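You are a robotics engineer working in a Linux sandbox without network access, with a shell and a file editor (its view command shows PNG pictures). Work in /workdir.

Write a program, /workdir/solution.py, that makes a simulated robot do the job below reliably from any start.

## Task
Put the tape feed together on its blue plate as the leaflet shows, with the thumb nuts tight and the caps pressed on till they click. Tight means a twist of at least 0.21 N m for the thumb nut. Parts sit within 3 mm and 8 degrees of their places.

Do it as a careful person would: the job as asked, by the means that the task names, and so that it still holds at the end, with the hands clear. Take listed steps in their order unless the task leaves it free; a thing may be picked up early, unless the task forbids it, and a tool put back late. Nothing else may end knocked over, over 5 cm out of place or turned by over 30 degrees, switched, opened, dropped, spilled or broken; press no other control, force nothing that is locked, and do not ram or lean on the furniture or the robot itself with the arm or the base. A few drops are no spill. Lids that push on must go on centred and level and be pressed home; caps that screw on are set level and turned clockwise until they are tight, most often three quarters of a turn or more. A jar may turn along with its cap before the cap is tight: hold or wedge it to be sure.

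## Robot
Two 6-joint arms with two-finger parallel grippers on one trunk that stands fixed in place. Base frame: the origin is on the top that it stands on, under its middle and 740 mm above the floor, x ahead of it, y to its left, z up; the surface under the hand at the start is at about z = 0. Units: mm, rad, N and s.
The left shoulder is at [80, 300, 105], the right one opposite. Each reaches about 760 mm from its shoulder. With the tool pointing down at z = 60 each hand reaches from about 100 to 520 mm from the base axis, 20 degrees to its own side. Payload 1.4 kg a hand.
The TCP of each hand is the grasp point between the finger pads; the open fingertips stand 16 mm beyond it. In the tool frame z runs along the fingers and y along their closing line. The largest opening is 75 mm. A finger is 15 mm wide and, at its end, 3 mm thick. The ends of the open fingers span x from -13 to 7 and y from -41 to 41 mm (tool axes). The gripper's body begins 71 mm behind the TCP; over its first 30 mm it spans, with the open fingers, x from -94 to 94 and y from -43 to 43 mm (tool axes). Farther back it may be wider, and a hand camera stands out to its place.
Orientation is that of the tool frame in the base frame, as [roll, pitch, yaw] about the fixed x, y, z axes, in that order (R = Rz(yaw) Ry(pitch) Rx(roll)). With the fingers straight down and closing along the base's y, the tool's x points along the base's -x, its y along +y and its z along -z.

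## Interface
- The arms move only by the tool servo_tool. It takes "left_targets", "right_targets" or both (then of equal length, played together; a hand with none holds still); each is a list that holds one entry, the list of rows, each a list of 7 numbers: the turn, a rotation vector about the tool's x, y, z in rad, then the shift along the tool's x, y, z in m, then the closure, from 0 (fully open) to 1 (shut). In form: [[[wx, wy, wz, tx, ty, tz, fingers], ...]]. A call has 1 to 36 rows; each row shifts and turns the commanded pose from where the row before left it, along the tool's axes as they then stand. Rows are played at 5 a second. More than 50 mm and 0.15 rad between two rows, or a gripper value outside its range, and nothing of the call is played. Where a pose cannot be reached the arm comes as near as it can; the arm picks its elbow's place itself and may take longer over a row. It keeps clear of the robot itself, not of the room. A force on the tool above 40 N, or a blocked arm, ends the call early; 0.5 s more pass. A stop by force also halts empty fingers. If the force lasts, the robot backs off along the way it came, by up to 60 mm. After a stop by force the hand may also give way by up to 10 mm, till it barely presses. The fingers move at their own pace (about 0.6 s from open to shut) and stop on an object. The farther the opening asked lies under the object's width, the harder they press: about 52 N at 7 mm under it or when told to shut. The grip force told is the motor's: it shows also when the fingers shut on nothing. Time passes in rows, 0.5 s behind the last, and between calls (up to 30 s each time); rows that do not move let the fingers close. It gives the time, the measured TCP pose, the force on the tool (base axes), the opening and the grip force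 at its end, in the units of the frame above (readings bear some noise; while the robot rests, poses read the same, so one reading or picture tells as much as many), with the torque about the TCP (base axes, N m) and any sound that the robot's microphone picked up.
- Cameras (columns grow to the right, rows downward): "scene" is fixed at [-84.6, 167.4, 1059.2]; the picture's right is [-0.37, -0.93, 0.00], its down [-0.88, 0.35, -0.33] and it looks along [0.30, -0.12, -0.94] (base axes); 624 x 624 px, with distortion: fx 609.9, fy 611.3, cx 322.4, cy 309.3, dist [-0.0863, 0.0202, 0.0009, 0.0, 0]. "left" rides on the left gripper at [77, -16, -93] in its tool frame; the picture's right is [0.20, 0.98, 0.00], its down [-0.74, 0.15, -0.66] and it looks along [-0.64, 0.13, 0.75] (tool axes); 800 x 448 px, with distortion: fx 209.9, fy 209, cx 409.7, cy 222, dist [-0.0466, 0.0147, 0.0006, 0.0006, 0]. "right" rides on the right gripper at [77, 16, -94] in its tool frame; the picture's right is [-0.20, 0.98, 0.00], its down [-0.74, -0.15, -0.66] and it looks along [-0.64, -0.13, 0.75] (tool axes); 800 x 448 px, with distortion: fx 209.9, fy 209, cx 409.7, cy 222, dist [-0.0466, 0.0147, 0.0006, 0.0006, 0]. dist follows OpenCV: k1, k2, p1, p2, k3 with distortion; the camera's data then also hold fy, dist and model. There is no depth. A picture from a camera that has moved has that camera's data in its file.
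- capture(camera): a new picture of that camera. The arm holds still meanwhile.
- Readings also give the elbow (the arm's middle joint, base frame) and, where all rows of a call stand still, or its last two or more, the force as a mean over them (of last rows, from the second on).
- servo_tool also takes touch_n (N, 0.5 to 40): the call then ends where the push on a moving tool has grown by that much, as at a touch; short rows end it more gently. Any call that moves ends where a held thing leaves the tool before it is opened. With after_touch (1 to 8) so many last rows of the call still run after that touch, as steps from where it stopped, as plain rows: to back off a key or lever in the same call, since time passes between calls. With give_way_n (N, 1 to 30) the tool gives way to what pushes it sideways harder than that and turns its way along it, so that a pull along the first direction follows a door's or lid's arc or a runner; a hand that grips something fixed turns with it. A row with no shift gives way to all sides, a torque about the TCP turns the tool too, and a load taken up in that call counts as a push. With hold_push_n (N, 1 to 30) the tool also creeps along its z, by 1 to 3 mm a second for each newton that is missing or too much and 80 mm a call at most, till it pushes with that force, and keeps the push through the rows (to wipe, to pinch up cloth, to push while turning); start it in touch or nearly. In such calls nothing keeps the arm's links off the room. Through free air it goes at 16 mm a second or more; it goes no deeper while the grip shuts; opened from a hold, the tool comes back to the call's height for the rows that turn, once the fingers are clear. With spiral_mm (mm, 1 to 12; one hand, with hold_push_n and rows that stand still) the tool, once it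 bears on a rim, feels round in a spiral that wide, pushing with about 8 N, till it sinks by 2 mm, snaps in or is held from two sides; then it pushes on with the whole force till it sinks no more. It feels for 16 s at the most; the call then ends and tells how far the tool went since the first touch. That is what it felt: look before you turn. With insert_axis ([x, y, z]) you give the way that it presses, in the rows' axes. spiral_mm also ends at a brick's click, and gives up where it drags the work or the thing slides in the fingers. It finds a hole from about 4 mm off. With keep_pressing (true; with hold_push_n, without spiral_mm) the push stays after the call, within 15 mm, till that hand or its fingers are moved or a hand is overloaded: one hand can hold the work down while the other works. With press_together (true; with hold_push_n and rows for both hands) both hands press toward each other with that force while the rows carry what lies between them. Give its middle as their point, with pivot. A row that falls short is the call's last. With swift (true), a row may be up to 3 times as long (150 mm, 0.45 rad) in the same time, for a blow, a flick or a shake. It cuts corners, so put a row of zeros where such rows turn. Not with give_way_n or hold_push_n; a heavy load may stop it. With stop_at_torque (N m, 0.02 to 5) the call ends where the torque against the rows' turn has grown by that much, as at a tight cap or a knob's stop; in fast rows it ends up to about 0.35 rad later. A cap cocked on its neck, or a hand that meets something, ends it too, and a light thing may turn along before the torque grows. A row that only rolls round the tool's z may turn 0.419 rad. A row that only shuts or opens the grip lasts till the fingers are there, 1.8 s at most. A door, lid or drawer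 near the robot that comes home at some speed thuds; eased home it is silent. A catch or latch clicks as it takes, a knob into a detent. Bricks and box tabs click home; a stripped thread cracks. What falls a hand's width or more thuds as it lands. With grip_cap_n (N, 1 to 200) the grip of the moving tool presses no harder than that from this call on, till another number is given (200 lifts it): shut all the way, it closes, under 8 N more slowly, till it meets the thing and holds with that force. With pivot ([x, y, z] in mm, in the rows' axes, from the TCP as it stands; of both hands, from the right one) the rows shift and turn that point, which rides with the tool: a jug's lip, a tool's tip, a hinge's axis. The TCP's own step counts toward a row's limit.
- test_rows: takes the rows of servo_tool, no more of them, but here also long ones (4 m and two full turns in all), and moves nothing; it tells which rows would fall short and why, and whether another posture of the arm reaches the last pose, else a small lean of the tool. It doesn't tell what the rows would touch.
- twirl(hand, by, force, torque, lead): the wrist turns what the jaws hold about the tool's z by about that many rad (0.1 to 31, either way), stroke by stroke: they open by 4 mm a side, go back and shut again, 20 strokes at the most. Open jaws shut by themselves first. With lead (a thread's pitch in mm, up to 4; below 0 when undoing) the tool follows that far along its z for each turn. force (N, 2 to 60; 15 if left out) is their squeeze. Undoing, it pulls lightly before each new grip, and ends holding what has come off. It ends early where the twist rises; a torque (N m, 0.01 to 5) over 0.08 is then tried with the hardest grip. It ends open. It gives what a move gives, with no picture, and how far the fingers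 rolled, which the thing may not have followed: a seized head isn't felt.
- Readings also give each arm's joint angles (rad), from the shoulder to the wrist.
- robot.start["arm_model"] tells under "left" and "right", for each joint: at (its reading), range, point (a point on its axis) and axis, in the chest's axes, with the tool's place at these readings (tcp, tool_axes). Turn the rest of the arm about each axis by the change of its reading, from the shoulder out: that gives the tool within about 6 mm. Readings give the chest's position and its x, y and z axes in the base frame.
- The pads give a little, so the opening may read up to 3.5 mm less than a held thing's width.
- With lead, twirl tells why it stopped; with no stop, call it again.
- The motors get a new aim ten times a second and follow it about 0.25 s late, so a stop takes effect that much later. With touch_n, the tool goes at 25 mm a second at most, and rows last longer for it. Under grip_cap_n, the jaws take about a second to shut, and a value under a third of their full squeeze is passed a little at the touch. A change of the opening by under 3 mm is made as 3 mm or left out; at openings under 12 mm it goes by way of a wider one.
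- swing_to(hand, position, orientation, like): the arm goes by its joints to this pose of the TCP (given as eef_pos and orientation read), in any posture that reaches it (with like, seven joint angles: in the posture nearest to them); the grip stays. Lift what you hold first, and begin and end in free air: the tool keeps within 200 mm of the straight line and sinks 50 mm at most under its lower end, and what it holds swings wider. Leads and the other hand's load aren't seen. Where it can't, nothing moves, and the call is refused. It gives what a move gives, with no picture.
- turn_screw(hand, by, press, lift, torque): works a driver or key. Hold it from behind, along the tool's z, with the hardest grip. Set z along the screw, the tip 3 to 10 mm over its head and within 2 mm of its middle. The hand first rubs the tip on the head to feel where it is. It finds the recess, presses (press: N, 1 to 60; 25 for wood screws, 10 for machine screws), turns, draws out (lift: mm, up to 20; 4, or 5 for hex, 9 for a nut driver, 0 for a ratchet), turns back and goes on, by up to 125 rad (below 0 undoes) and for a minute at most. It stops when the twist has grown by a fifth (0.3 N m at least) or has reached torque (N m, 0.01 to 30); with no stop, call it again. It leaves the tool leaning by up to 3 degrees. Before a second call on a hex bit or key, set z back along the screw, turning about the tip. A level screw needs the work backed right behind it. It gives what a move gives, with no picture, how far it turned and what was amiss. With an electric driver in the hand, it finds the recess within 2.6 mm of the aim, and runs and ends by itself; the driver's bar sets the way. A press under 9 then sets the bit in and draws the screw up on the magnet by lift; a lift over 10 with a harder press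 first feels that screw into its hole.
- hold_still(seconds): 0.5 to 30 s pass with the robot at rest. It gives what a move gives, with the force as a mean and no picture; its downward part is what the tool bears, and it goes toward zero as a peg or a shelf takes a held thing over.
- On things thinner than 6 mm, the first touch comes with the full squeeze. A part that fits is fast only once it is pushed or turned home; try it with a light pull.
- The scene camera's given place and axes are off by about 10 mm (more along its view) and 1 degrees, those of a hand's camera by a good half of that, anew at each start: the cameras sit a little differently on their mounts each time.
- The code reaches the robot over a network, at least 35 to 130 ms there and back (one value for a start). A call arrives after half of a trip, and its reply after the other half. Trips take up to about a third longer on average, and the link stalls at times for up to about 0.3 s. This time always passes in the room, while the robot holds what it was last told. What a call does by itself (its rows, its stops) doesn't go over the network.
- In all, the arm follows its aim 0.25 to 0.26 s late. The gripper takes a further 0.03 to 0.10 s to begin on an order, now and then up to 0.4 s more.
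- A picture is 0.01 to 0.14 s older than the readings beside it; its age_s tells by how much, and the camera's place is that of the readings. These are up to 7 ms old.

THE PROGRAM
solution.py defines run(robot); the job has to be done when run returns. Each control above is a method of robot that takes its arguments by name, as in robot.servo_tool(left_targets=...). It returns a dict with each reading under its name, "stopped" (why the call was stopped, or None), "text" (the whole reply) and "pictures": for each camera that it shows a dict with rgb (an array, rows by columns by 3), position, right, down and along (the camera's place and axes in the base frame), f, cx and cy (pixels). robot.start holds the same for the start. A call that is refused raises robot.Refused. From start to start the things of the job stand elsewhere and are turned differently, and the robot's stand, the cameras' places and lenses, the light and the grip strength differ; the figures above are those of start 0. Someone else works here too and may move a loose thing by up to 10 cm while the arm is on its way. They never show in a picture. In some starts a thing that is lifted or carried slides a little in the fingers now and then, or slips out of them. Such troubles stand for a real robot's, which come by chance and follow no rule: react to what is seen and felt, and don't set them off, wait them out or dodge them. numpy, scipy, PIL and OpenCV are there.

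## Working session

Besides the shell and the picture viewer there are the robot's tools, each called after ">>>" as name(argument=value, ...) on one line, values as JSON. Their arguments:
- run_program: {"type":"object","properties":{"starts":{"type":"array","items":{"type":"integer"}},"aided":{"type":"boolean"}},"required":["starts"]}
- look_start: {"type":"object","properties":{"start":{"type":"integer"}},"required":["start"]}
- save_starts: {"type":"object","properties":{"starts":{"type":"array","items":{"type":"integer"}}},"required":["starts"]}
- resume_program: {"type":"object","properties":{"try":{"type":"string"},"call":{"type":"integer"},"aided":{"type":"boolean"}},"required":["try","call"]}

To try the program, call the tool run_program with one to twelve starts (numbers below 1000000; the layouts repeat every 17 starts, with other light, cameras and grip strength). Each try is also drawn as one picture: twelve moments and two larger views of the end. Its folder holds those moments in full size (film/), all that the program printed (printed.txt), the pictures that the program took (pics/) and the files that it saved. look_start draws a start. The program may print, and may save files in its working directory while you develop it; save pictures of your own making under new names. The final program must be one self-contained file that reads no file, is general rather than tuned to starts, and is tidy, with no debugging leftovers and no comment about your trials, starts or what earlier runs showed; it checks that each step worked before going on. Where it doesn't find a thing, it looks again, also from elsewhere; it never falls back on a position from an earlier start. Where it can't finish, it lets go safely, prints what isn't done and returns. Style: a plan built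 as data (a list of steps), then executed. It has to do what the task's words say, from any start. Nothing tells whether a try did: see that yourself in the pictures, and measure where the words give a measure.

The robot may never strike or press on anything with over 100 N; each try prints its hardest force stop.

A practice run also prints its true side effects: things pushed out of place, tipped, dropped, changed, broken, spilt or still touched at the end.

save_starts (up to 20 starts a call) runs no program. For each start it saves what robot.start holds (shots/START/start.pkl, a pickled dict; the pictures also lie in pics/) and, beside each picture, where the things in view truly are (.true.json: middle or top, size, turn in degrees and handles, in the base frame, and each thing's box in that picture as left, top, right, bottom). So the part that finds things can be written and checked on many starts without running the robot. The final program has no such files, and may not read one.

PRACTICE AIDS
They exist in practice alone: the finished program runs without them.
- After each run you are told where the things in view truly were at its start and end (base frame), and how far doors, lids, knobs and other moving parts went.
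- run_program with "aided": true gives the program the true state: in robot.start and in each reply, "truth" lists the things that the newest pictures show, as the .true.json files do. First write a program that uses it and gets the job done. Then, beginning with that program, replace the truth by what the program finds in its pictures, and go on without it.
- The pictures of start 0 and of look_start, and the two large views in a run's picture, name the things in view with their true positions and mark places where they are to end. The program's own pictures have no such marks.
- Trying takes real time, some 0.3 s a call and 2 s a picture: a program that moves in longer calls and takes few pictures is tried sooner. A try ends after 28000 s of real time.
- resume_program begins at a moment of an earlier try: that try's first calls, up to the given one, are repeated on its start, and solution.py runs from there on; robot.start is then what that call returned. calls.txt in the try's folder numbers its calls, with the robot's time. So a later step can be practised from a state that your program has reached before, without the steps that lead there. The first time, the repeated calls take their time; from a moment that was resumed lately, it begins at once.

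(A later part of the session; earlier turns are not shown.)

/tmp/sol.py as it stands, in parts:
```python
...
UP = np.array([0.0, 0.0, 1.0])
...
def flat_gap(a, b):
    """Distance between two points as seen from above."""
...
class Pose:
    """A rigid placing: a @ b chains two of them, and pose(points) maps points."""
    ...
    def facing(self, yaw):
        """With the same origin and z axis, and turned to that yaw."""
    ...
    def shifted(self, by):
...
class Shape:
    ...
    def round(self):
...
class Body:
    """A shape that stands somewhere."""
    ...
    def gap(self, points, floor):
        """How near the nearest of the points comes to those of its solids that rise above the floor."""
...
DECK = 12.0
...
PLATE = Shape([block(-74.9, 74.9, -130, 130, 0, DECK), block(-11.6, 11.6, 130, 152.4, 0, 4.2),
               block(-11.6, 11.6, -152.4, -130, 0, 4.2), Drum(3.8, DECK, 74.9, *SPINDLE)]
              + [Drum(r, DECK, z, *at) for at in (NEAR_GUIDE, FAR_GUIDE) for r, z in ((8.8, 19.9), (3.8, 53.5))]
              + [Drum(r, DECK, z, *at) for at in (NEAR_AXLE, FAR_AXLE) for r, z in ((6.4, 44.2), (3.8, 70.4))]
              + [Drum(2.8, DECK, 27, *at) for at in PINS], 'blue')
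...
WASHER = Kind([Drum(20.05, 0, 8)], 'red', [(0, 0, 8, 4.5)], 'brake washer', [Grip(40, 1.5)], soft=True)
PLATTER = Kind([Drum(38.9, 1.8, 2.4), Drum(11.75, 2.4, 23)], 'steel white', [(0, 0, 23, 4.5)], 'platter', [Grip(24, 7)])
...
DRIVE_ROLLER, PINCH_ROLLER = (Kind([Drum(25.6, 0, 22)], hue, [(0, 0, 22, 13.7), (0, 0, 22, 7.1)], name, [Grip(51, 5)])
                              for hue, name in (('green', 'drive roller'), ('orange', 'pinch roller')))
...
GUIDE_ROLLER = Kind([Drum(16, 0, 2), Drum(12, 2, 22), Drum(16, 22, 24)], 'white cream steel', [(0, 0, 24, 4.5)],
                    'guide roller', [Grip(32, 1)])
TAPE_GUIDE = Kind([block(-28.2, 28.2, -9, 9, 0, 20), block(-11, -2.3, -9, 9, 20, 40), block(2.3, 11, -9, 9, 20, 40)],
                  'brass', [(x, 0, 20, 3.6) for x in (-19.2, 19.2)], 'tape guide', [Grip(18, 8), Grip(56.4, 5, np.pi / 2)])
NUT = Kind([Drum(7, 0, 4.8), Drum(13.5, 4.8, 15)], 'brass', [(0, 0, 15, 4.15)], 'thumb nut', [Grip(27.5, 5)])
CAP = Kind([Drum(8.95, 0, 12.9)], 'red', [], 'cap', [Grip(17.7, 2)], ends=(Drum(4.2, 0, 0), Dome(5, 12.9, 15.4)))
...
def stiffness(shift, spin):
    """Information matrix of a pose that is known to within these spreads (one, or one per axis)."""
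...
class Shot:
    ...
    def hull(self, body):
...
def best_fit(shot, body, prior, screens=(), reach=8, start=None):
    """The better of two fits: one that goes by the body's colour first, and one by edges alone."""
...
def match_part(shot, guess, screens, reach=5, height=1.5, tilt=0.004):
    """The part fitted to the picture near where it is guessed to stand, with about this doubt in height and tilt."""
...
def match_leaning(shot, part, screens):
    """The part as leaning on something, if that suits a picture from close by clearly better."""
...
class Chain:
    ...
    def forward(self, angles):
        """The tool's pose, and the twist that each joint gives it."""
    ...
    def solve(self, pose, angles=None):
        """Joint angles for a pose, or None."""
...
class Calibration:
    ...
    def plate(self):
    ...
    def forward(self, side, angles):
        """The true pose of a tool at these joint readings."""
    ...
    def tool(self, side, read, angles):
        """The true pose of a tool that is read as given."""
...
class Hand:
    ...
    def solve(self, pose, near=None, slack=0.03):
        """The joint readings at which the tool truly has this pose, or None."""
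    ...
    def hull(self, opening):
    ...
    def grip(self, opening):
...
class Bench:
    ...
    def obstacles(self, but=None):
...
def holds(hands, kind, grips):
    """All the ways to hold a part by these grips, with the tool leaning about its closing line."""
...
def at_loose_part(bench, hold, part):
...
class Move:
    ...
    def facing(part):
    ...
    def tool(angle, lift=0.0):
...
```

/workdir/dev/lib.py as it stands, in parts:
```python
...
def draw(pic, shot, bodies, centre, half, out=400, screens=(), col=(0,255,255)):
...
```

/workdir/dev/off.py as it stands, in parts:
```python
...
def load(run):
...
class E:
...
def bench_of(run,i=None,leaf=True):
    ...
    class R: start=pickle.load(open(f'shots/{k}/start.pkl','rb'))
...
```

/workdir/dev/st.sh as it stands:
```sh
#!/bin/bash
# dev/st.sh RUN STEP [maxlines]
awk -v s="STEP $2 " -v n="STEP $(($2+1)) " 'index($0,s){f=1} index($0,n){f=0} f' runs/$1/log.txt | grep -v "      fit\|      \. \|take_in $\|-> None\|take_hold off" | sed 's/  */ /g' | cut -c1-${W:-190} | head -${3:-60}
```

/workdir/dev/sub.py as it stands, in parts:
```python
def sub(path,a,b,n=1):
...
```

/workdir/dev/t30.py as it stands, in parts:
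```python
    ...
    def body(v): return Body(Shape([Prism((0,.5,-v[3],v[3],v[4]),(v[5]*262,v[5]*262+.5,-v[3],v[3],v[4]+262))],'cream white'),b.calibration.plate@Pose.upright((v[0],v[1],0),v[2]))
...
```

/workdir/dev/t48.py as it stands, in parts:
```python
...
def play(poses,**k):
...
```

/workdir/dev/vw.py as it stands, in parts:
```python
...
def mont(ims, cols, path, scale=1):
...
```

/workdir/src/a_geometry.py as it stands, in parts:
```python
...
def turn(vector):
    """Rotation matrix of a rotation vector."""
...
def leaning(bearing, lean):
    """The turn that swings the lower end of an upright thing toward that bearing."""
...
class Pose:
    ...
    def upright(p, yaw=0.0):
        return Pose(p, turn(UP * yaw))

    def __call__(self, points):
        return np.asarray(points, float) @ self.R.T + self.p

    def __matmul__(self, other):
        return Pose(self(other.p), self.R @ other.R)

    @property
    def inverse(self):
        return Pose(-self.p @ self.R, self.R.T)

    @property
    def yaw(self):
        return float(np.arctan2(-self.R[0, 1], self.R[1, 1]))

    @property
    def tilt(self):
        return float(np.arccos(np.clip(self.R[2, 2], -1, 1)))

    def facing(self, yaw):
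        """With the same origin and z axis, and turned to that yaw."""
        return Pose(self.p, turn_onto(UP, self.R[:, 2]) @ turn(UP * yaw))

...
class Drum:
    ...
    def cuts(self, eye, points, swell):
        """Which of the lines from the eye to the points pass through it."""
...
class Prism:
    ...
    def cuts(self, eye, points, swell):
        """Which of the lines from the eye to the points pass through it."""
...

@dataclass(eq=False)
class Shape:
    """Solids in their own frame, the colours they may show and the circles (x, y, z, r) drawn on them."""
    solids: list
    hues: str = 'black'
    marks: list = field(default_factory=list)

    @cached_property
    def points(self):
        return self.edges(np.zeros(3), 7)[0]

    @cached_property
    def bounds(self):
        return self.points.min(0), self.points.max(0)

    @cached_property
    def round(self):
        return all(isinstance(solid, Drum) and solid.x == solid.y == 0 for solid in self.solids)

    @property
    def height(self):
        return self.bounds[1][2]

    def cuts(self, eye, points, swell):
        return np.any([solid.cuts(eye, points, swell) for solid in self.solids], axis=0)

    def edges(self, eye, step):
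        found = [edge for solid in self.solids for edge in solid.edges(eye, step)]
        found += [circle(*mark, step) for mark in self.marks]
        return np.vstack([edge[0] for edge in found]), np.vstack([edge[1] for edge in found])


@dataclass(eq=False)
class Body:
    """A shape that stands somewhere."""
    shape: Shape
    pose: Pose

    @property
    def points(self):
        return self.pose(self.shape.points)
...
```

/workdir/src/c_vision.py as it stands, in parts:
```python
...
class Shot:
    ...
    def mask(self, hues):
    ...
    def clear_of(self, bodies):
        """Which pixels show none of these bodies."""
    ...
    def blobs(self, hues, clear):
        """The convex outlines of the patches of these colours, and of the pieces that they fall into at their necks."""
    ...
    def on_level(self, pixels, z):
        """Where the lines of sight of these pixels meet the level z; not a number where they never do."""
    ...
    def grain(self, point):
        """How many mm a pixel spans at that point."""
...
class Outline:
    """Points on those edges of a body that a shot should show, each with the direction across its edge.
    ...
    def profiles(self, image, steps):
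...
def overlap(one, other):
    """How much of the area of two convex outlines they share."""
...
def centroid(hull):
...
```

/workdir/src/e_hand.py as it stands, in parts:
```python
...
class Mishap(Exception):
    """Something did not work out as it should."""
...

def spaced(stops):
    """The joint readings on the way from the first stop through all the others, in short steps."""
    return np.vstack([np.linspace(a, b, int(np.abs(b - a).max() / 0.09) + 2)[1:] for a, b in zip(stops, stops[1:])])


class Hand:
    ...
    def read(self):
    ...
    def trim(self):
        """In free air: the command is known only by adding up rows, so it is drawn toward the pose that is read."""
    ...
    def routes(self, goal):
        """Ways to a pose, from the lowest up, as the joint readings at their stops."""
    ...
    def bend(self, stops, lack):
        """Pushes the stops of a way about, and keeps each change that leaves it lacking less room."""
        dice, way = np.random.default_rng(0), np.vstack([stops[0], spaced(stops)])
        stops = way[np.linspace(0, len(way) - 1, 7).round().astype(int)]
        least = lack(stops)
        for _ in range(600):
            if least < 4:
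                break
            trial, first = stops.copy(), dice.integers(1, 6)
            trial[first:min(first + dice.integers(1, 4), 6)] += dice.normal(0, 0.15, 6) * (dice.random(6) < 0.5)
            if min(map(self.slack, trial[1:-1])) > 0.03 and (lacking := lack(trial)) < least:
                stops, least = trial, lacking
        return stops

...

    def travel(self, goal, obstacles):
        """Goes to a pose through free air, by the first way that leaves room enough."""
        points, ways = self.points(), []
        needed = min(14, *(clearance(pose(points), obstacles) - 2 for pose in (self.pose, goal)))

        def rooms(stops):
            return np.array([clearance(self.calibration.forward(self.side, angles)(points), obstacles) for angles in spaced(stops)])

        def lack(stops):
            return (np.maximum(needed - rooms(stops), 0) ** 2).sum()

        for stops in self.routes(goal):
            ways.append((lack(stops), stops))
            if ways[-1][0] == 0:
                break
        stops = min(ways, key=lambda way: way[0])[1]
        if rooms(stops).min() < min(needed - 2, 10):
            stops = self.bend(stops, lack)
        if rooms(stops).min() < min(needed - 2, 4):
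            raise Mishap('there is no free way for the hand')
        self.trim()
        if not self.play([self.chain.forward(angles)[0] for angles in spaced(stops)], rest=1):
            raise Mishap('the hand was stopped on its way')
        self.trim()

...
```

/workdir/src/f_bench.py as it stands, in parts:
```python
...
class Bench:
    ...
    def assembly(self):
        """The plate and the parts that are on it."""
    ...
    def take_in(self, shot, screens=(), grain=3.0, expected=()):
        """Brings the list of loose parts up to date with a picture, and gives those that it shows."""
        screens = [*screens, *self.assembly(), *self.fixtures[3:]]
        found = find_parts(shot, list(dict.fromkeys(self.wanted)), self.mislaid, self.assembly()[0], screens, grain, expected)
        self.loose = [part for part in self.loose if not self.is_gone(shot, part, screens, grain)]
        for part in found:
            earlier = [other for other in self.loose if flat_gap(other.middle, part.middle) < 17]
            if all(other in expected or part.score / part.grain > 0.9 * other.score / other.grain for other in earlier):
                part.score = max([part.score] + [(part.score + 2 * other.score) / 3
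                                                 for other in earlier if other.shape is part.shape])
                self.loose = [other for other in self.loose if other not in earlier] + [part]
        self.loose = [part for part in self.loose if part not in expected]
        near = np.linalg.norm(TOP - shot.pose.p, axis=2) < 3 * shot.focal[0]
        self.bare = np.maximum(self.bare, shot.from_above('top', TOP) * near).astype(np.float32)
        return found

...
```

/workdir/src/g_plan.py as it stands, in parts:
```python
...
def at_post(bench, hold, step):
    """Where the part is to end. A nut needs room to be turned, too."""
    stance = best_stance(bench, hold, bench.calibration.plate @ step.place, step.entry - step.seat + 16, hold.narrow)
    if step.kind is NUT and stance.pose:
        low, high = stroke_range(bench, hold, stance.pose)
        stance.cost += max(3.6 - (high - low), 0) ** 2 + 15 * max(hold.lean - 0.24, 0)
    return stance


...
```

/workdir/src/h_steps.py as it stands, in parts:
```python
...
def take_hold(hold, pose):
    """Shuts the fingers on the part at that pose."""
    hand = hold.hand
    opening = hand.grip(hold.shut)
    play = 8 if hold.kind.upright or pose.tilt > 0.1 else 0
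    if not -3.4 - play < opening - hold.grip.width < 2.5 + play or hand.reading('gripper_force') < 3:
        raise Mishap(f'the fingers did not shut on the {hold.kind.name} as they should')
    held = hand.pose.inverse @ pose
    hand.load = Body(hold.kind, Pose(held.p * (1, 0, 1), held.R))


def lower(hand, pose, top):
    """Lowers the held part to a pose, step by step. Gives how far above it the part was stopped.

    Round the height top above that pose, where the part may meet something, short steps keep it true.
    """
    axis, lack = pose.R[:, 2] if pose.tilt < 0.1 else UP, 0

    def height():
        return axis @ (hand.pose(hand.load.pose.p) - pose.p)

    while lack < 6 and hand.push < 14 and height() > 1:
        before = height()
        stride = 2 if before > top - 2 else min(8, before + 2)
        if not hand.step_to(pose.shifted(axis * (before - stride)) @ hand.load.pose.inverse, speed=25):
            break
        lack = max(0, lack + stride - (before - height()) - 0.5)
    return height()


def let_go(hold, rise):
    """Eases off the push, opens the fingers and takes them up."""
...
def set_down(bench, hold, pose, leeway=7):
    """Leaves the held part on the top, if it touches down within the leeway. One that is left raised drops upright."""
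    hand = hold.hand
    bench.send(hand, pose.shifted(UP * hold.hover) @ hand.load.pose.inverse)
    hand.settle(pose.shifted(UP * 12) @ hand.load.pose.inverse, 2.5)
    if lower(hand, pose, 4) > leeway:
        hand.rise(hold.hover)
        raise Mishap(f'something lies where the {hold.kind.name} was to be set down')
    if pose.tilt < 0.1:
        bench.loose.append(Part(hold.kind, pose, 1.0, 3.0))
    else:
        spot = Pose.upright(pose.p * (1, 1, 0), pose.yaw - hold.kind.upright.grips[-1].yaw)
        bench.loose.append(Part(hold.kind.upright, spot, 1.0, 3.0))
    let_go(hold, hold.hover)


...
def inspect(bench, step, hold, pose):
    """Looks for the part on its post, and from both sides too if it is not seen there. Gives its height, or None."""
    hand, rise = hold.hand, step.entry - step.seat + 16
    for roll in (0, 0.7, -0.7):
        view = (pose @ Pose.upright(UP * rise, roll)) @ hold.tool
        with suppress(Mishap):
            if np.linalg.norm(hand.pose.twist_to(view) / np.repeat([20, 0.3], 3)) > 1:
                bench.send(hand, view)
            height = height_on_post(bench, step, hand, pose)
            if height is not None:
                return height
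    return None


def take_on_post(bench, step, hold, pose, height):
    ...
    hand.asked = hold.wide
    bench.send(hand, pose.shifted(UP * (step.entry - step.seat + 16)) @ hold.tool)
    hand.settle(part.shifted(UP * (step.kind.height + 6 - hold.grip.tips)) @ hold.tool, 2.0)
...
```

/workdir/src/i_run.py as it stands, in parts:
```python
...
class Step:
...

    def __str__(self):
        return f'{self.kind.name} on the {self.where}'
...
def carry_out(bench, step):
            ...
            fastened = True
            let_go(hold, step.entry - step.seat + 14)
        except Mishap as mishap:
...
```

View /workdir/v/a.png

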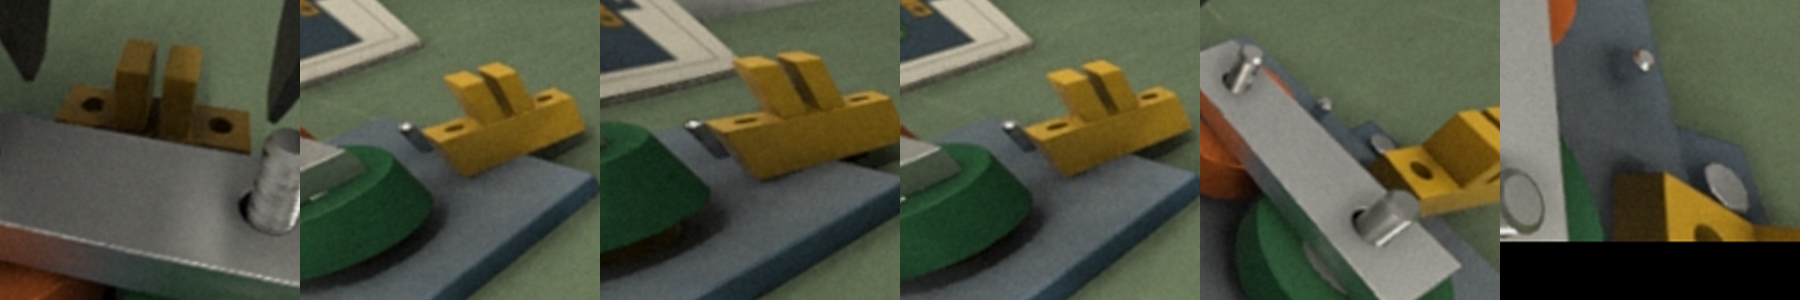

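```bash
cd /workdir && cat > dev/t49.py <<'E'
import sys; sys.path.insert(0,'dev')
from off import *
run='037_start6'; L=load(run)
b=bench_of(run,len(L)-2)
print([(p.shape.name,p.pose.p,round(p.pose.yaw,2),round(p.score,2)) for p in b.loose]); print(b.calibration.plate.p)
part=[p for p in b.loose if p.shape is TAPE_GUIDE][0]
for hold in holds(b.hands,TAPE_GUIDE,TAPE_GUIDE.grips+TAPE_GUIDE.makeshifts):
    s=at_loose_part(b,hold,part)
    if s.cost<np.inf: print(hold.hand.side,hold.grip,'%.2f'%hold.lean,'%.1f'%s.cost)
hold=list(holds(b.hands[1:],TAPE_GUIDE,TAPE_GUIDE.grips))[0]
for hold in holds(b.hands,TAPE_GUIDE,TAPE_GUIDE.grips):
  for yaw in (0,np.pi):
    pose=part.pose.facing(part.pose.yaw+yaw); tool=pose@hold.tool
    ok=hold.hand.solve(tool) is not None and hold.hand.solve(tool.shifted(UP*hold.hover)) is not None
    swept=np.vstack([tool(hold.hand.hull(hold.wide))+UP*up for up in np.linspace(0,hold.hover,4)])
    if ok: print(hold.hand.side,hold.grip.width,'%.2f'%hold.lean,yaw,[(getattr(o.shape,'name','fix'),round(o.gap(swept,2),1)) for o in b.obstacles(part) if o.gap(swept,2)<8])
E
python dev/t49.py; grep -c . runs/037_start6/log.txt; awk '/STEP 11 /{f=1} f' runs/037_start6/log.txt | grep allowed_move | cut -c1-150
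```

```text
[('thumb nut', array([241.36, 109.42,   0.67]), -0.0, 0.97), ('thumb nut', array([257.73, 181.74,   0.74]), -0.0, 1.0), ('cap', array([ 251.82, -110.09,    0.39]), -0.0, 1.0), ('cap', array([ 459.38, -413.45,   -0.56]), -0.0, 0.97), ('cap', array([273.52, -71.78,   0.09]), 0.0, 0.9), ('thumb nut', array([179.17, 125.18,  -0.62]), 0.0, 0.91)]
[358.19 -37.29   0.  ]
714
   773    allowed_move -> cost 1.7 right lean 0.00 grip(56.4,0) from [ 179.7 -159.1   -1.4] yaw -0.94 score 0.91 to [ 355.3 -153.8   12. ] yaw 3.11 fiTraceback (most recent call last):
  File "/workdir/dev/t49.py", line 6, in <module>
    part=[p for p in b.loose if p.shape is TAPE_GUIDE][0]
         ~~~~~~~~~~~~~~~~~~~~~~~~~~~~~~~~~~~~~~~~~~~~~^^^
IndexError: list index out of range
```

```bash
cd /workdir && cat > dev/t50.py <<'E'
import sys; sys.path.insert(0,'dev')
from off import *
run='037_start5'; L=load(run)
for i in [i for i,e in enumerate(L) if e['tag']=='7:pick_up'][-6:]:
    e=E(run,i); screens=[e.fingers]+e.assembly
    c=e.plate.p; 
    for z in (12,23):
        g=Body(GUIDE_ROLLER,Pose((*(e.plate((0,112,0))[:2]),z)))
        f=best_fit(e.shot,g,stiffness([15,15,1.5],[.004,.004,.2]),screens,20); p=match_part(e.shot,g,screens,20); q=match_leaning(e.shot,p,screens)
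        print(i,z,p.pose.p,'%.2f sup %.2f col %.2f sh %.2f'%(p.score,f.support,f.colour,f.share),'lean',q.pose.p,'%.2f'%q.score)
E
python dev/t50.py; dev/st.sh 037_start5 7 300 | grep -v "shot\|^ [0-9]* take_in [^g]*$" | sed 's/take_in.*\(guide roller[^|]*\).*/take_in \1/' | head -40;  dev/st.sh 037_start0 4 300 | grep -v "shot" | sed 's/take_in.*\(pinch roller[^|]*\).*/take_in \1/' | grep -v "take_in [^p]" | head -50
```

```text
180 12 [353.81 118.23  11.82] 0.07 sup 0.30 col 0.42 sh 0.64 lean [353.81 118.23  11.82] 0.07
180 23 [356.62 139.84  24.21] 0.16 sup 0.75 col 0.57 sh 1.00 lean [356.62 139.84  24.21] 0.16
197 12 [362.55 118.68  12.45] 0.00 sup 0.31 col 0.35 sh 0.52 lean [362.55 118.68  12.45] 0.00
197 23 [356.21 139.4   24.45] 0.13 sup 0.77 col 0.51 sh 1.00 lean [356.21 139.4   24.45] 0.13
214 12 [356.2  133.54  12.51] 0.06 sup 0.44 col 0.40 sh 0.84 lean [356.2  133.54  12.51] 0.06
214 23 [356.09 142.    24.05] 0.12 sup 0.80 col 0.42 sh 1.00 lean [356.09 142.    24.05] 0.12
231 12 [357.7  141.39  11.6 ] 0.00 sup 0.33 col 0.01 sh 0.98 lean [357.7  141.39  11.6 ] 0.00
231 23 [356.82 140.3   24.46] 0.06 sup 0.65 col 0.45 sh 1.00 lean [356.82 140.3   24.46] 0.06
248 12 [359.05 132.77  13.45] 0.03 sup 0.38 col 0.35 sh 0.81 lean [359.05 132.77  13.45] 0.03
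248 23 [356.73 141.21  23.54] 0.04 sup 0.74 col 0.35 sh 1.00 lean [356.73 141.21  23.54] 0.04
265 12 [360.93 127.12  11.68] 0.01 sup 0.34 col 0.38 sh 0.69 lean [360.93 127.12  11.68] 0.01
265 23 [356.14 139.82  23.9 ] 0.02 sup 0.70 col 0.32 sh 1.00 lean [356.14 139.82  23.9 ] 0.02
 521 STEP 7 guide roller on the near guide post
 521 allowed_move -> cost 3.5 right lean 0.70 grip(32,0,LYING) from [ 475.9 -206.3 -0.2] yaw -2.53 score 0.74 to [ 315. -175. 11.5] yaw 2.25 final False
 527 take_in bridge 539,-254 0.99
 527 pick_up !! Mishap('the guide roller on its side is not where it was seen before')
 533 take_in keeper 451,304 0.97 | reel 444,199 0.89 | bridge 542,-257 1.00 | thumb nut 221,330 0.87 | cap 310,-290 0.95 | thumb nut 138,137 0.82 | thumb nut 247,130 0.80 | tape guide 97,-4 
 533 allowed_move -> cost 5.7 right lean 0.70 grip(32,0,LYING) from [ 475.5 -212.2 0.1] yaw -2.51 score 0.81 to [ 315. -175. 11.5] yaw 2.25 final False
 544 take_in bridge 539,-254 0.98
 544 pick_up !! Mishap('the guide roller on its side is not where it was seen before')
 549 take_in keeper 451,304 0.97 | reel 444,199 0.90 | bridge 542,-257 1.00 | thumb nut 220,330 0.87 | cap 310,-290 0.94 | thumb nut 247,130 0.83 | thumb nut 138,137 0.82 | tape guide 97,-4 
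 549 allowed_move -> cost 6.7 right lean 0.12 grip(32,0,LYING) from [ 475.5 -212.2 0.1] yaw -2.51 score 0.78 to [165. 0. 0.] yaw -2.09 final False
 560 take_in guide roller on its side 473,-210 0.80
 583 lower -> -0.22
 594 allowed_move -> cost 3.2 left lean 0.57 grip(32,0,LYING) from [165. 0. 0.] yaw 1.05 score 1.00 to [365. 250. 11.5] yaw -0.16 final False
 600 take_in guide roller on its side 161,-1 0.98 
 620 lower -> 0.83
 623 allowed_move -> cost 0.0 left lean 0.00 grip(32,0) from [365. 250. 0.] yaw -0.16 score 1.00 to [311.8 46.3 20. ] yaw -0.79 final True
 627 take_in guide roller 354,251 0.97
 639 DROP guide roller at [327. 71.8 88.8] row 4
 639 thread_on !! Slip('the guide roller slipped out of the fingers')
 656 take_in keeper 451,304 0.97 | reel 445,199 0.92 | bridge 542,-257 1.00 | thumb nut 220,330 0.86 | cap 310,-290 0.94 | thumb nut 247,130 0.80 | thumb nut 138,137 0.81 | tape guide 97,-4 
 656 take_in keeper 451,304 0.97 | reel 444,199 0.93 | bridge 542,-257 1.00 | thumb nut 220,330 0.90 | cap 310,-290 0.95 | thumb nut 247,130 0.83 | thumb nut 138,137 0.81 | tape guide 97,-4 
 670 take_in tape guide 98,-3 0.87 | cap 311,-289 1.00 | thumb nut 139,136 0.87 | thumb nut 247,129 0.46
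 673 take_in guide roller 361,162 0.60
 676 take_in bridge 537,-254 1.00
 679 take_in bridge 539,-252 0.98
 690 take_in cap 309,-287 0.98 | cap 82,-148 0.98 | bridge 540,-255 0.97
 709 take_in keeper 453,303 0.97 | cap 82,-152 1.00 | tape guide 98,-5 0.81 | thumb nut 140,136 0.85 | thumb nut 248,129 0.76 | reel 446,197 0.75
 743 allowed_move -> cost 2.2 left lean 0.24 grip(32,0) from [360.6 162.2 12.9] yaw -1.24 score 0.60 to [311.9 46.2 20. ] yaw -0.79 final True
 750 pick_up !! Mishap('the guide roller is not where it was seen before')
 757 take_in keeper 451,304 0.96 | reel 444,199 0.93 | bridge 542,-257 1.00 | thumb nut 221,330 0.82 | thumb nut 247,130 0.80 | thumb nut 138,137 0.80 | cap 310,-290 0.89 | tape guide 97,-4 
 767 take_in tape guide 98,-3 0.85 | cap 311,-289 0.97 | thumb nut 139,137 0.78
 770 take_in guide roller 361,161 0.59
 774 take_in bridge 537,-253 0.99
 776 take_in bridge 539,-252 0.97
 787 take_in cap 309,-287 1.00 | bridge 540,-255 0.99 | cap 82,-148 0.98
 806 take_in keeper 452,303 0.96 | cap 83,-152 1.00 | tape guide 98,-5 0.82 | thumb nut 247,129 0.82 | thumb nut 140,136 0.84 | reel 446,197 0.71
 840 allowed_move -> cost 2.7 left lean 0.48 grip(32,0) from [360.8 161.1 12.8] yaw -1.24 score 0.59 to [311.9 46.2 20. ] yaw -0.79 final True
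 847 pick_up !! Mishap('the guide roller is not where it was seen before')
 854 take_in keeper 451,304 0.97 | reel 444,199 0.90 | bridge 542,-257 1.00 | thumb nut 220,330 0.87 | cap 310,-290 0.91 | thumb nut 247,130 0.80 | thumb nut 138,137 0.80 | tape guide 97,-4 
 864 take_in tape guide 98,-3 0.90 | cap 310,-289 1.00 | thumb nut 139,136 0.88
 460 STEP 4 pinch roller on the far axle
 466 allowed_move -> cost 1.1 right lean 0.12 grip(51,0) from [ 427. -402.3 -0.8] yaw -0.27 score 0.98 to [402.3 -47.1 22. ] yaw 0.64 final True
 470 take_in pinch roller 426,-405 0.99 
 478 DROP pinch roller at [409. -47.2 107.9] row 9
 478 thread_on !! Slip('the pinch roller slipped out of the fingers')
 525 take_in pinch roller on its side 424
 548 take_in pinch roller on its side 422,-206 0.66
 585 allowed_move -> cost 9.5 right lean 0.00 grip(51,0,slant,tight,LYING) from [ 425.5 -209.5 -1. ] yaw 0.33 score 0.60 to [215. -25. 0.] yaw 0.52 final False
 589 pick_up !! Mishap('the pinch roller on its side is not where it was seen before')
 626 take_in pinch roller on its side 424
 649 take_in pinch roller on its side 422,-206 0.70
 677 allowed_move -> cost 8.0 left lean 0.70 grip(51,0,LYING) from [ 422.1 -206. 0. ] yaw 2.49 score 0.70 to [265. 100. 10.5] yaw 1.02 final False
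 689 pick_up !! Mishap('the pinch roller on its side is not where it was seen before')
 730 take_in pinch roller on its side 423
 753 take_in pinch roller on its side 422,-204 0.72
 763 allowed_move -> cost 9.0 right lean 0.24 grip(51,0,slant,tight,LYING) from [ 418.9 -208.5 0.6] yaw -0.64 score 0.72 to [265. 100. 0.] yaw 1.05 final False
 767 pick_up !! Mishap('the pinch roller on its side is not where it was seen before')
 803 take_in pinch roller on its side 423
 826 take_in pinch roller on its side 424,-206 0.78
 834 allowed_move -> cost 3.4 right lean 0.57 grip(51,0,LYING) from [ 423.7 -205.7 -0.6] yaw -1.73 score 0.78 to [190. -25. 10.5] yaw 1.13 final False
 839 pick_up !! Mishap('the pinch roller on its side is not where it was seen before')
 875 take_in pinch roller on its side 423
 898 take_in pinch roller on its side 422,-205 0.72
 908 allowed_move -> cost 9.8 right lean 0.48 grip(51,0,slant,tight,LYING) from [ 418.7 -208.9 0.2] yaw -0.65 score 0.72 to [265. 100. 0.] yaw 1.05 final False
 913 take_in pinch roller on its side 424,-206 0.64
 927 >> stopped in row 18 (right hand): the held thing left the tool; the commanded pose is now the measured one ['stopped in row 18 (right hand): the held thing left the tool; the commanded
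 927 set_down !! Slip('the pinch roller on its side slipped out of the fingers')
 934 allowed_move -> cost 3.5 right lean 0.57 grip(51,0,LYING) from [ 136.8 -221.6 -0.2] yaw -0.62 score 0.81 to [190. -25. 10.5] yaw 1.13 final False
 942 >> stopped in row 15 (right hand): the arm was blocked (arm near the robot's body); the commanded pose is now the measured one ["stopped in row 15 (right hand): the arm was blocked (arm
 942 pick_up !! Mishap('the hand was stopped on its way')
 948 allowed_move -> cost 8.8 left lean 0.24 grip(51,0,slant,tight,LYING) from [ 133.7 -225.9 0.4] yaw -0.62 score 0.81 to [315. 250. 0.] yaw 1.05 final False
 971 take_in pinch roller on its side 141,-220 0.95
 988 lower -> 0.11
 990 allowed_move -> cost 2.3 left lean 0.57 grip(51,0,LYING) from [315. 250. 0.] yaw 1.05 score 1.00 to [265. 75. 10.5] yaw -0.83 final False
 995 take_in pinch roller on its side 316,246 1.00
 1015 lower -> 0.00
 1024 allowed_move -> cost 1.6 right lean 0.24 grip(51,0) from [265. 75. 0.] yaw 0.26 score 1.00 to [402.3 -47.2 22. ] yaw 0.37 final True
 1031 take_in pinch roller 244,100 0.92
 1031 pick_up !! Mishap('the pinch roller is not where it was seen before')
 1033 allowed_move -> cost 1.0 right lean 0.24 grip(51,0) from [243.9 99.8 0.1] yaw 1.14 score 0.92 to [402.3 -47.2 22. ] yaw 0.37 final True
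 1037 take_in pinch roller 242,101 0.94
 1064 lower -> 0.25
 1064 thread_on -> [401.2 -46.2 22.4] yaw 0.38
 1066 height_on_post -> -0.37
```

```bash
cd /workdir && cat > dev/t51.py <<'E'
import sys; sys.path.insert(0,'dev')
from off import *
ims=[]
for run,step,name,n in [('037_start0',4,'pinch roller on its side',5),('037_start5',7,'guide roller on its side',3),('037_start3',2,'brake washer on its side',2),('037_start0',13,'cap on its side',6)]:
    L=load(run); k=0
    for i,x in enumerate(L):
        if x['tag']!=f'{step}:pick_up' or x['load']: continue
        e=E(run,i); ps=[p for p in e.loose if p.shape.name==name and flat_gap(p.pose.p,e.tool.p)<50]
        if not ps or k>=n: continue
        k+=1; p=ps[0]; screens=[e.fingers]+e.assembly
        f=best_fit(e.shot,p,stiffness([15,15,1.5],[.004,.004,.2]),screens,20); m=match_part(e.shot,p,screens,20)
        print(run,i,name,p.pose.p,'%.2f'%p.pose.yaw,'->',m.pose.p,'%.2f'%m.pose.yaw,'%.2f sup %.2f col %.2f sh %.2f'%(m.score,f.support,f.colour,f.share))
        ims.append(draw(e.pic,e.shot,[m],p.middle,60,320))
mont(ims,5,'v/a.png')
E
python dev/t51.py
```

```text
037_start0 96 pinch roller on its side [ 423.77 -204.51   -1.62] 0.33 -> [ 425.16 -206.16   -2.12] 0.48 0.18 sup 0.32 col 0.58 sh 1.00
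037_start0 113 pinch roller on its side [ 422.1  -206.04    0.04] 2.49 -> [ 431.51 -205.8    -2.87] 2.71 0.21 sup 0.35 col 0.67 sh 1.00
037_start0 124 pinch roller on its side [ 422.01 -204.22    0.06] 2.51 -> [ 422.59 -204.77    0.55] 2.44 0.26 sup 0.41 col 0.81 sh 1.00
037_start0 135 pinch roller on its side [ 423.75 -205.69   -0.59] 1.41 -> [ 422.04 -212.28   -1.09] 1.42 0.05 sup 0.28 col 0.41 sh 1.00
037_start0 146 pinch roller on its side [ 421.86 -204.64   -0.36] 2.50 -> [ 425.48 -206.14   -1.33] 2.33 0.38 sup 0.47 col 0.86 sh 1.00
037_start5 82 guide roller on its side [ 475.9  -206.34   -0.22] 0.61 -> [ 472.96 -208.89    0.2 ] 0.57 0.38 sup 0.81 col 0.47 sh 1.00
037_start5 83 guide roller on its side [ 475.48 -212.17    0.07] 0.63 -> [ 472.45 -210.14    0.13] 0.57 0.32 sup 0.67 col 0.47 sh 1.00
037_start5 84 guide roller on its side [ 475.49 -212.23    0.07] 0.63 -> [ 473.18 -209.85   -0.24] 0.59 0.80 sup 0.96 col 0.84 sh 1.00
037_start3 53 brake washer on its side [478.85 251.71  -0.22] 0.50 -> [485.58 251.74  -3.05] 0.78 0.37 sup 0.43 col 0.86 sh 1.00
037_start3 54 brake washer on its side [482.31 248.16  -0.72] 1.19 -> [482.42 250.26  -0.7 ] 1.39 0.05 sup 0.31 col 0.36 sh 1.00
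037_start0 257 cap on its side [ 309.88 -138.31   -0.03] 2.39 -> [ 308.5 -137.1   -0.6] 2.30 0.44 sup 0.44 col 1.00 sh 1.00
037_start0 258 cap on its side [ 307.61 -137.52    0.59] 0.59 -> [ 309.46 -138.18    0.65] 0.59 0.98 sup 0.98 col 1.00 sh 1.00
037_start0 259 cap on its side [ 309.66 -138.06    0.5 ] 0.59 -> [ 309.28 -138.99    0.54] 0.59 0.82 sup 0.82 col 1.00 sh 1.00
037_start0 261 cap on its side [190.  75.   0.] 1.05 -> [191.49  79.21  -0.23] 1.02 0.84 sup 0.85 col 0.99 sh 1.00
037_start0 262 cap on its side [191.4   79.05  -0.  ] -2.11 -> [196.73  85.74   1.04] -2.10 0.45 sup 0.51 col 0.89 sh 1.00
037_start0 263 cap on its side [195.35  83.38   1.68] 1.05 -> [192.51  81.15   1.35] 1.04 1.00 sup 1.00 col 1.00 sh 1.00
```

View /workdir/v/a.png

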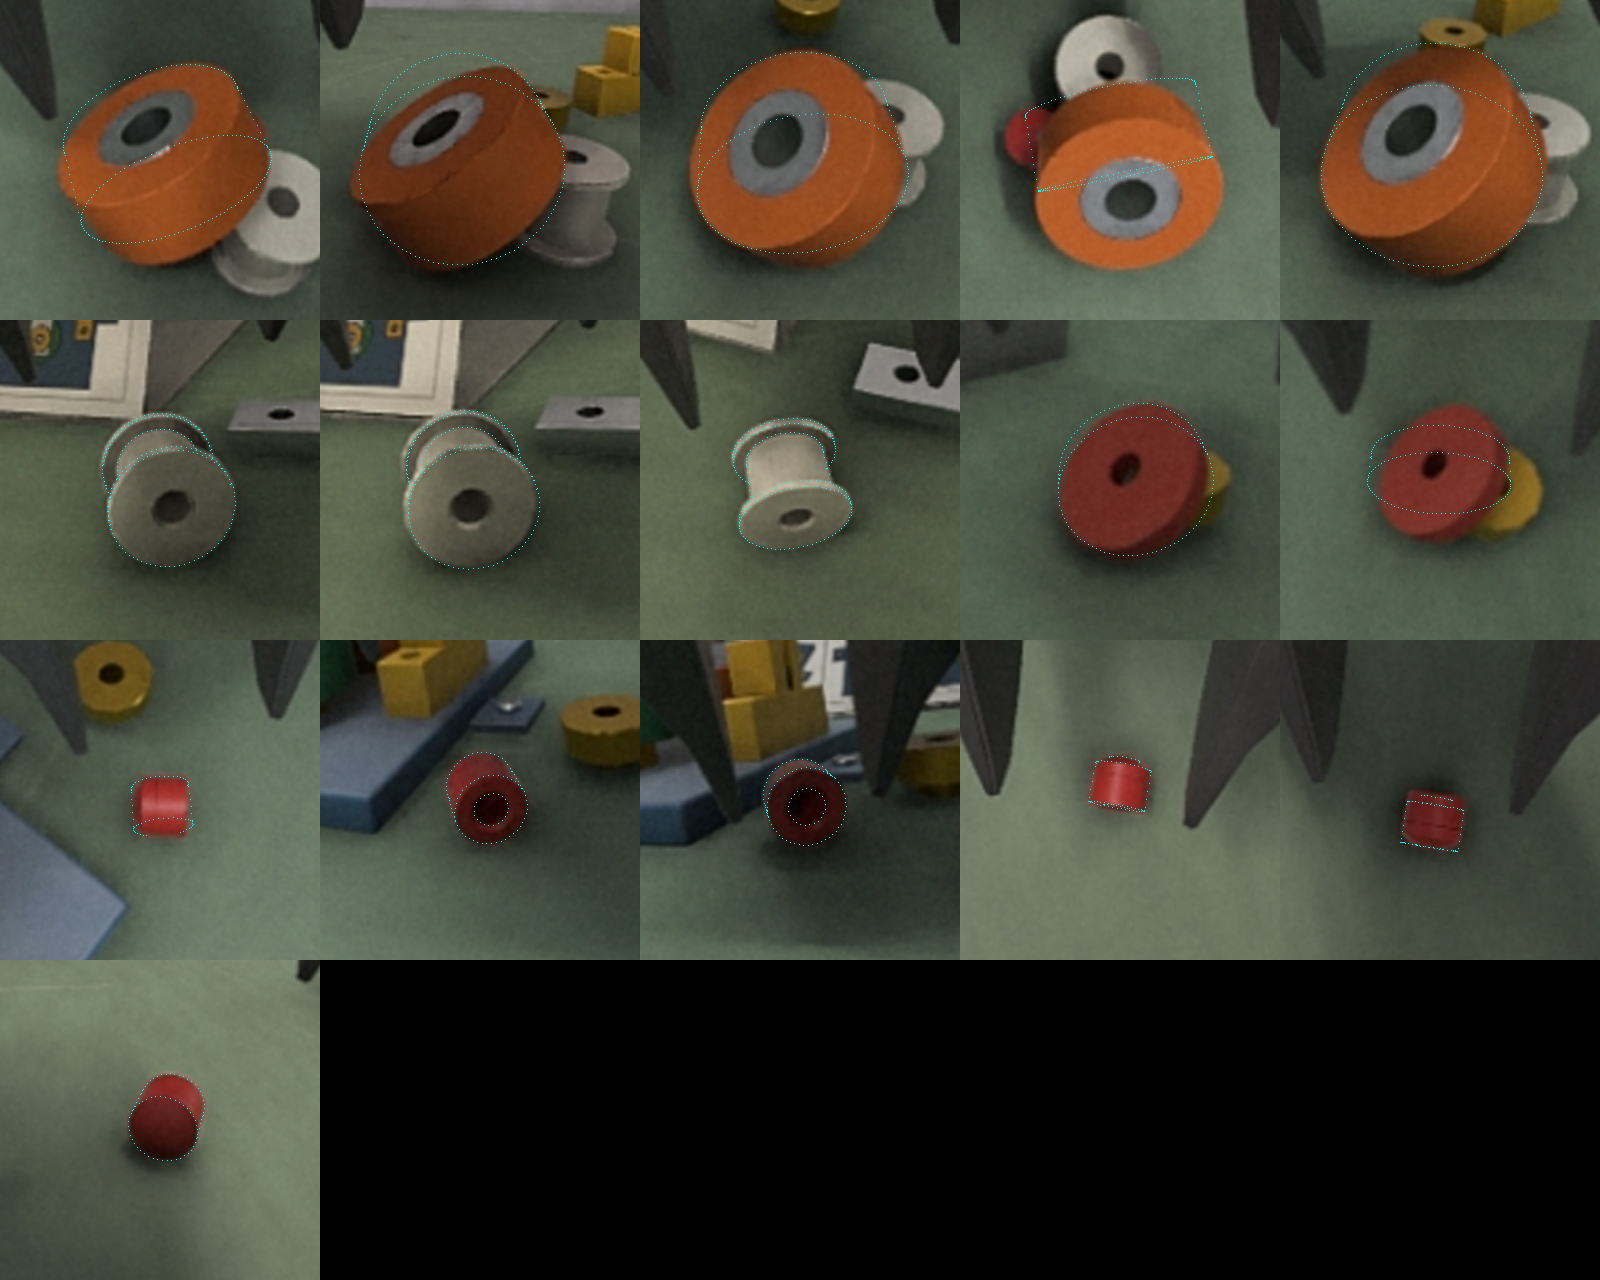

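```bash
cd /workdir && cat > /tmp/p7.py <<'E'
import sys,re; sys.path.insert(0,'dev')
from sub import sub
s=open('src/c_vision.py').read()
s=s[:s.index('@dataclass(eq=False)\nclass Part(Body):')]+'''@dataclass(eq=False)
class Part(Body):
    """A loose part, how well a picture bore it out, how many mm a pixel spanned, and how much of it is inner detail."""
    score: float = 0.0
    grain: float = np.inf
    detail: float = 0.0


def match_part(shot, guess, screens, reach=5):
    """The part fitted to the picture near where it is guessed to be. One that leans has more play, and so counts for less."""
    height, tilt, worth = (5, 0.2, 0.88) if guess.pose.leans else (1.5, 0.004, 1)
    fit = best_fit(shot, guess, stiffness([15, 15, height], [tilt, tilt, 0.2]), screens, reach)
    outline = Outline(shot, Body(guess.shape, fit.pose), screens) if fit.share > 0.4 else None
    if outline is None or not outline.rim.any():
        return Part(guess.shape, guess.pose)
    alone = outline.profiles(shot.mask('top blue'), np.array([3.0]))[outline.rim].mean()
    score = worth * fit.support * fit.colour * min(1, alone / 0.6) * min(1, fit.share / 0.85)
    return Part(guess.shape, fit.pose, score, shot.grain(fit.pose.p), fit.detail)


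def likely_poses(shot, kind, blob, middle, level, may_lean):
    """The poses in which a part with about that middle, resting on that level, best fills a patch of the picture."""
    def try_out(turns):
        guesses = [Body(kind, Pose((*middle[:2], level - min(0, *kind.points @ R[2])), R)) for R in turns]
        for guess in guesses:
            guess.pose.p += middle - shot.on_level(centroid(shot.hull(guess)), middle[2])[0]
        return guesses, np.array([overlap(blob, shot.hull(guess)) for guess in guesses])

    turns = [turn(UP * yaw) for yaw in ([0] if kind.round else np.arange(0, kind.period, np.pi / 12))]
    guesses, likeness = try_out(turns)
    likeness *= likeness >= np.maximum(np.roll(likeness, 1), np.roll(likeness, -1))
    yield from (guesses[i] for i in np.argsort(-likeness)[:4 if kind.upright else 1] if likeness[i] > 0.4)
    if may_lean and likeness.max() > 0.2:
        guesses, likeness = try_out(leaning(bearing, tilt) @ R for R in turns for tilt in (0.3, 0.65, 1.0)
                                    for bearing in np.arange(8) * np.pi / 4)
        yield from (guesses[i] for i in np.argsort(-likeness)[:5] if likeness[i] > 0.55)


def guess_parts(shot, kind, may_lean, blobs, plate, screens, grain):
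    """Where patches of its colour and size hint at a part of this kind that rests on the top or on the plate."""
    for blob in blobs:
        level = DECK * (plate.gap(shot.on_level(centroid(blob), DECK + kind.height / 2) * (1, 1, 0), 0) <= 0)
        middle = shot.on_level(centroid(blob), level + kind.height / 2)
        if shot.grain(middle) < grain and not any(screen.cuts(shot.pose.p, middle, 0)[0] for screen in screens):
            yield from likely_poses(shot, kind, blob, middle[0], level, may_lean)


def find_parts(shot, kinds, fallen, plate, screens, grain, expected):
    """The loose parts that a picture shows, as far off as a pixel spans less than the grain.

    Kinds that may have fallen are looked for on their sides and leaning on things, too.
    """
    matches = [match_part(shot, part, screens, 20) for part in expected]
    clear = shot.clear_of(screen for screen in screens if screen.shape is not PLATE)
    matches += [match_part(shot, guess, screens, 8 if guess.pose.leans else 5)
                for kind in kinds + [kind.on_its_side for kind in kinds if kind in fallen]
                for guess in guess_parts(shot, kind, kind in fallen, shot.blobs(kind.hues, clear), plate, screens, grain)]
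    found = []
    for part in sorted(matches, key=lambda part: -part.score * (1 + part.detail / 2)):
        if part.score > 0.4 and all(flat_gap(part.middle, other.middle) > 17 for other in found):
            found.append(part)
    return found


'''
open('src/c_vision.py','w').write(s)
sub('src/a_geometry.py','''    def facing(self, yaw):''','''    @property
    def leans(self):
        return self.tilt > 0.1

    def facing(self, yaw):''')
sub('src/h_steps.py','''hold.kind.upright or pose.tilt > 0.1 else 0''','''hold.kind.upright or pose.leans else 0''')
sub('src/h_steps.py','''axis, lack = pose.R[:, 2] if pose.tilt < 0.1 else UP, 0''','''axis, lack = UP if pose.leans else pose.R[:, 2], 0''')
sub('src/h_steps.py','''    if pose.tilt < 0.1:
        bench.loose.append(Part(hold.kind, pose, 1.0, 3.0))
    else:
        spot = Pose.upright(pose.p * (1, 1, 0), pose.yaw - hold.kind.upright.grips[-1].yaw)
        bench.loose.append(Part(hold.kind.upright, spot, 1.0, 3.0))
''','''    if pose.leans:
        spot = Pose.upright(pose.p * (1, 1, 0), pose.yaw - hold.kind.upright.grips[-1].yaw)
        bench.loose.append(Part(hold.kind.upright, spot, 1.0, 3.0))
    else:
        bench.loose.append(Part(hold.kind, pose, 1.0, 3.0))
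''')
sub('src/f_bench.py','''            if all(other in expected or part.score / part.grain > 0.9 * other.score / other.grain for other in earlier):
''','''            if all(other in expected or part.score / part.grain > 0.9 * other.score / other.grain
                   or match_part(shot, other, screens).score < part.score / 3 for other in earlier):
''')
# routes
sub('src/e_hand.py','''def spaced(stops):
    """The joint readings on the way from the first stop through all the others, in short steps."""
    return np.vstack([np.linspace(a, b, int(np.abs(b - a).max() / 0.09) + 2)[1:] for a, b in zip(stops, stops[1:])])''','''def spaced(stops, step=0.09):
    """The joint readings on the way from the first stop through all the others, in short steps."""
    return np.vstack([np.linspace(a, b, int(np.abs(b - a).max() / step) + 2)[1:] for a, b in zip(stops, stops[1:])])''')
s=open('src/e_hand.py').read()
a=s.index('    def travel(self'); b=s.index('        self.trim()\n        if not self.play([self.chain')
s=s[:a]+'''    def travel(self, goal, obstacles):
        """Goes to a pose through free air, by the first way that leaves room enough round each obstacle."""
        points, ways = self.points(), []

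        def gaps(pose):
            return [body.gap(pose(points), -1) for body in obstacles]

        def rooms(stops):
            return np.array([gaps(self.calibration.forward(self.side, angles)) for angles in spaced(stops, 0.04)])

        def lack(stops):
            return (np.maximum(needed - rooms(stops), 0) ** 2).sum()

        needed = np.minimum(np.minimum(gaps(self.pose), gaps(goal)) - 2, 14)
        for stops in self.routes(goal):
            ways.append((lack(stops), stops))
            if ways[-1][0] == 0:
                break
        stops = min(ways, key=lambda way: way[0])[1]
        if (rooms(stops) < np.minimum(needed - 2, 10)).any():
            stops = self.bend(stops, lack)
        if (rooms(stops) < np.minimum(needed - 2, 4)).any():
            raise Mishap('there is no free way for the hand')
'''+s[b:]
s=s.replace('if least < 4:','if least < 8:')
open('src/e_hand.py','w').write(s)
sub('src/i_run.py','''    def __str__(self):''','''    @property
    def rise(self):
        """How far up from its place the fingers are clear of the part and of its post."""
        return max(self.entry - self.seat + 16, self.kind.height + 6)

    def __str__(self):''')
sub('src/i_run.py','let_go(hold, step.entry - step.seat + 14)','let_go(hold, step.rise - 2)')
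sub('src/g_plan.py','step.entry - step.seat + 16, hold.narrow','step.rise, hold.narrow')
sub('src/h_steps.py','''    hand, rise = hold.hand, step.entry - step.seat + 16
''','''    hand = hold.hand
''')
sub('src/h_steps.py','Pose.upright(UP * rise, roll)','Pose.upright(UP * step.rise, roll)')
sub('src/h_steps.py','pose.shifted(UP * (step.entry - step.seat + 16))','pose.shifted(UP * step.rise)')
E
python /tmp/p7.py; python dev/t48.py; cat > dev/t52.py <<'E'
import sys; sys.path.insert(0,'dev')
from off import *
ims=[]
C=[('037_start0',i,PINCH_ROLLER) for i in (96,113,124,135,146)]+[('037_start3',i,WASHER) for i in (53,54)]+[('036_start114',i,NUT) for i in (127,133,144,146)]+[('029_start26',i,PLATTER) for i in (72,75)]+[('037_start5',i,GUIDE_ROLLER) for i in (82,83,84)]+[('037_start0',i,CAP) for i in (257,258,261,263)]
for run,i,kind in C:
    e=E(run,i); t=time.time(); r=find_parts(e.shot,[kind],{kind},e.assembly[0],[e.fingers]+e.assembly,1.6,())
    print(run,i,[(p.shape.name,p.middle,p.pose.R[:,2],round(p.score,2)) for p in r],'%.1fs'%(time.time()-t))
    if r: ims.append(draw(e.pic,e.shot,r[:1],r[0].middle,60,260))
mont(ims,7,'v/a.png')
E
python dev/t52.py
```

```text
[368.62 -29.97  57.2 ] 68.4 0.3776090429559025 -1.5191808640878088
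tape guide [366.67 -31.62  12.  ]
[368.54 -29.89  80.02] yaw -1.52 ['20.0', '14.3', '10.1'] 10.1
[333.89 -40.3   80.12] yaw -1.51 ['10.6', '10.7', '10.7'] 10.6
[299.38 -47.58  80.24] yaw -1.50 ['19.1', '20.0', '20.0'] 19.1
[265.3  -51.79  80.36] yaw -1.49 ['20.0', '20.0', '20.0'] 20.0
[231.95 -53.07  80.46] yaw -1.47 ['20.0', '20.0', '20.0'] 20.0
[199.58 -51.57  80.51] yaw -1.46 ['20.0', '20.0', '20.0'] 20.0
[168.44 -47.43  80.48] yaw -1.45 ['20.0', '20.0', '20.0'] 20.0
[138.76 -40.85  80.33] yaw -1.44 ['20.0', '20.0', '20.0'] 20.0
[110.76 -32.06  80.05] yaw -1.43 ['20.0', '20.0', '20.0'] 20.0
[110.76 -32.07  72.22] yaw -1.43 ['20.0', '20.0', '20.0'] 15.1
037_start0 96 [('pinch roller', array([ 425.28, -205.43,   24.31]), array([0.17, 0.59, 0.79]), 0.86)] 0.4s
037_start0 113 [('pinch roller', array([ 428.52, -203.27,   23.34]), array([0.17, 0.59, 0.79]), 0.85)] 0.5s
037_start0 124 [('pinch roller', array([ 424.11, -205.42,   24.64]), array([0.17, 0.6 , 0.78]), 0.87)] 0.5s
037_start0 135 [('pinch roller', array([ 423.79, -200.66,   25.23]), array([0.18, 0.58, 0.79]), 0.87)] 0.5s
037_start0 146 [('pinch roller', array([ 425.22, -205.68,   24.87]), array([0.17, 0.6 , 0.78]), 0.87)] 0.5s
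037_start3 53 [('brake washer', array([485.83, 252.91,  17.48]), array([-0.69,  0.16,  0.71]), 0.84)] 0.4s
037_start3 54 [('brake washer', array([484.13, 252.66,  15.8 ]), array([-0.68,  0.17,  0.71]), 0.85)] 0.4s
036_start114 127 [('thumb nut', array([227.96, -35.18,   9.63]), array([-0.46,  0.48,  0.75]), 0.82)] 0.6s
036_start114 133 [('thumb nut', array([225.52, -27.26,   8.67]), array([-0.45,  0.1 ,  0.89]), 0.87)] 0.5s
036_start114 144 [('thumb nut', array([229.96, -28.36,   8.09]), array([-0.55, -0.19,  0.81]), np.float32(0.66))] 0.6s
036_start114 146 [('thumb nut', array([227.4 , -31.35,  11.67]), array([-0.42,  0.17,  0.89]), 0.8)] 0.6s
029_start26 72 [('platter', array([268.19,  46.41,  20.14]), array([-0.19,  0.01,  0.98]), 0.79), ('platter on its side', array([262.98,  67.67,  38.45]), array([-0.,  0.,  1.]), 0.54), ('platter on its side', array([257.79,  85.66,  38.63]), array([ 0., -0.,  1.]), 0.44)] 0.7s
029_start26 75 [('platter', array([267.58,  47.36,  20.39]), array([-0.19,  0.  ,  0.98]), 0.85)] 0.8s
037_start5 82 [] 0.1s
037_start5 83 [] 0.1s
037_start5 84 [('guide roller on its side', array([ 473.15, -209.86,   15.76]), array([-0., -0.,  1.]), 0.79)] 1.1s
037_start0 257 [('cap on its side', array([ 307.61, -137.52,    9.54]), array([0., 0., 1.]), 0.96)] 0.6s
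037_start0 258 [('cap on its side', array([ 309.66, -138.06,    9.45]), array([0., 0., 1.]), 0.99)] 0.6s
037_start0 261 [('cap on its side', array([191.4 ,  79.05,   8.95]), array([-0., -0.,  1.]), 0.81)] 0.5s
037_start0 263 [('cap on its side', array([192.25,  80.59,   9.93]), array([-0., -0.,  1.]), 1.0)] 0.5s
```

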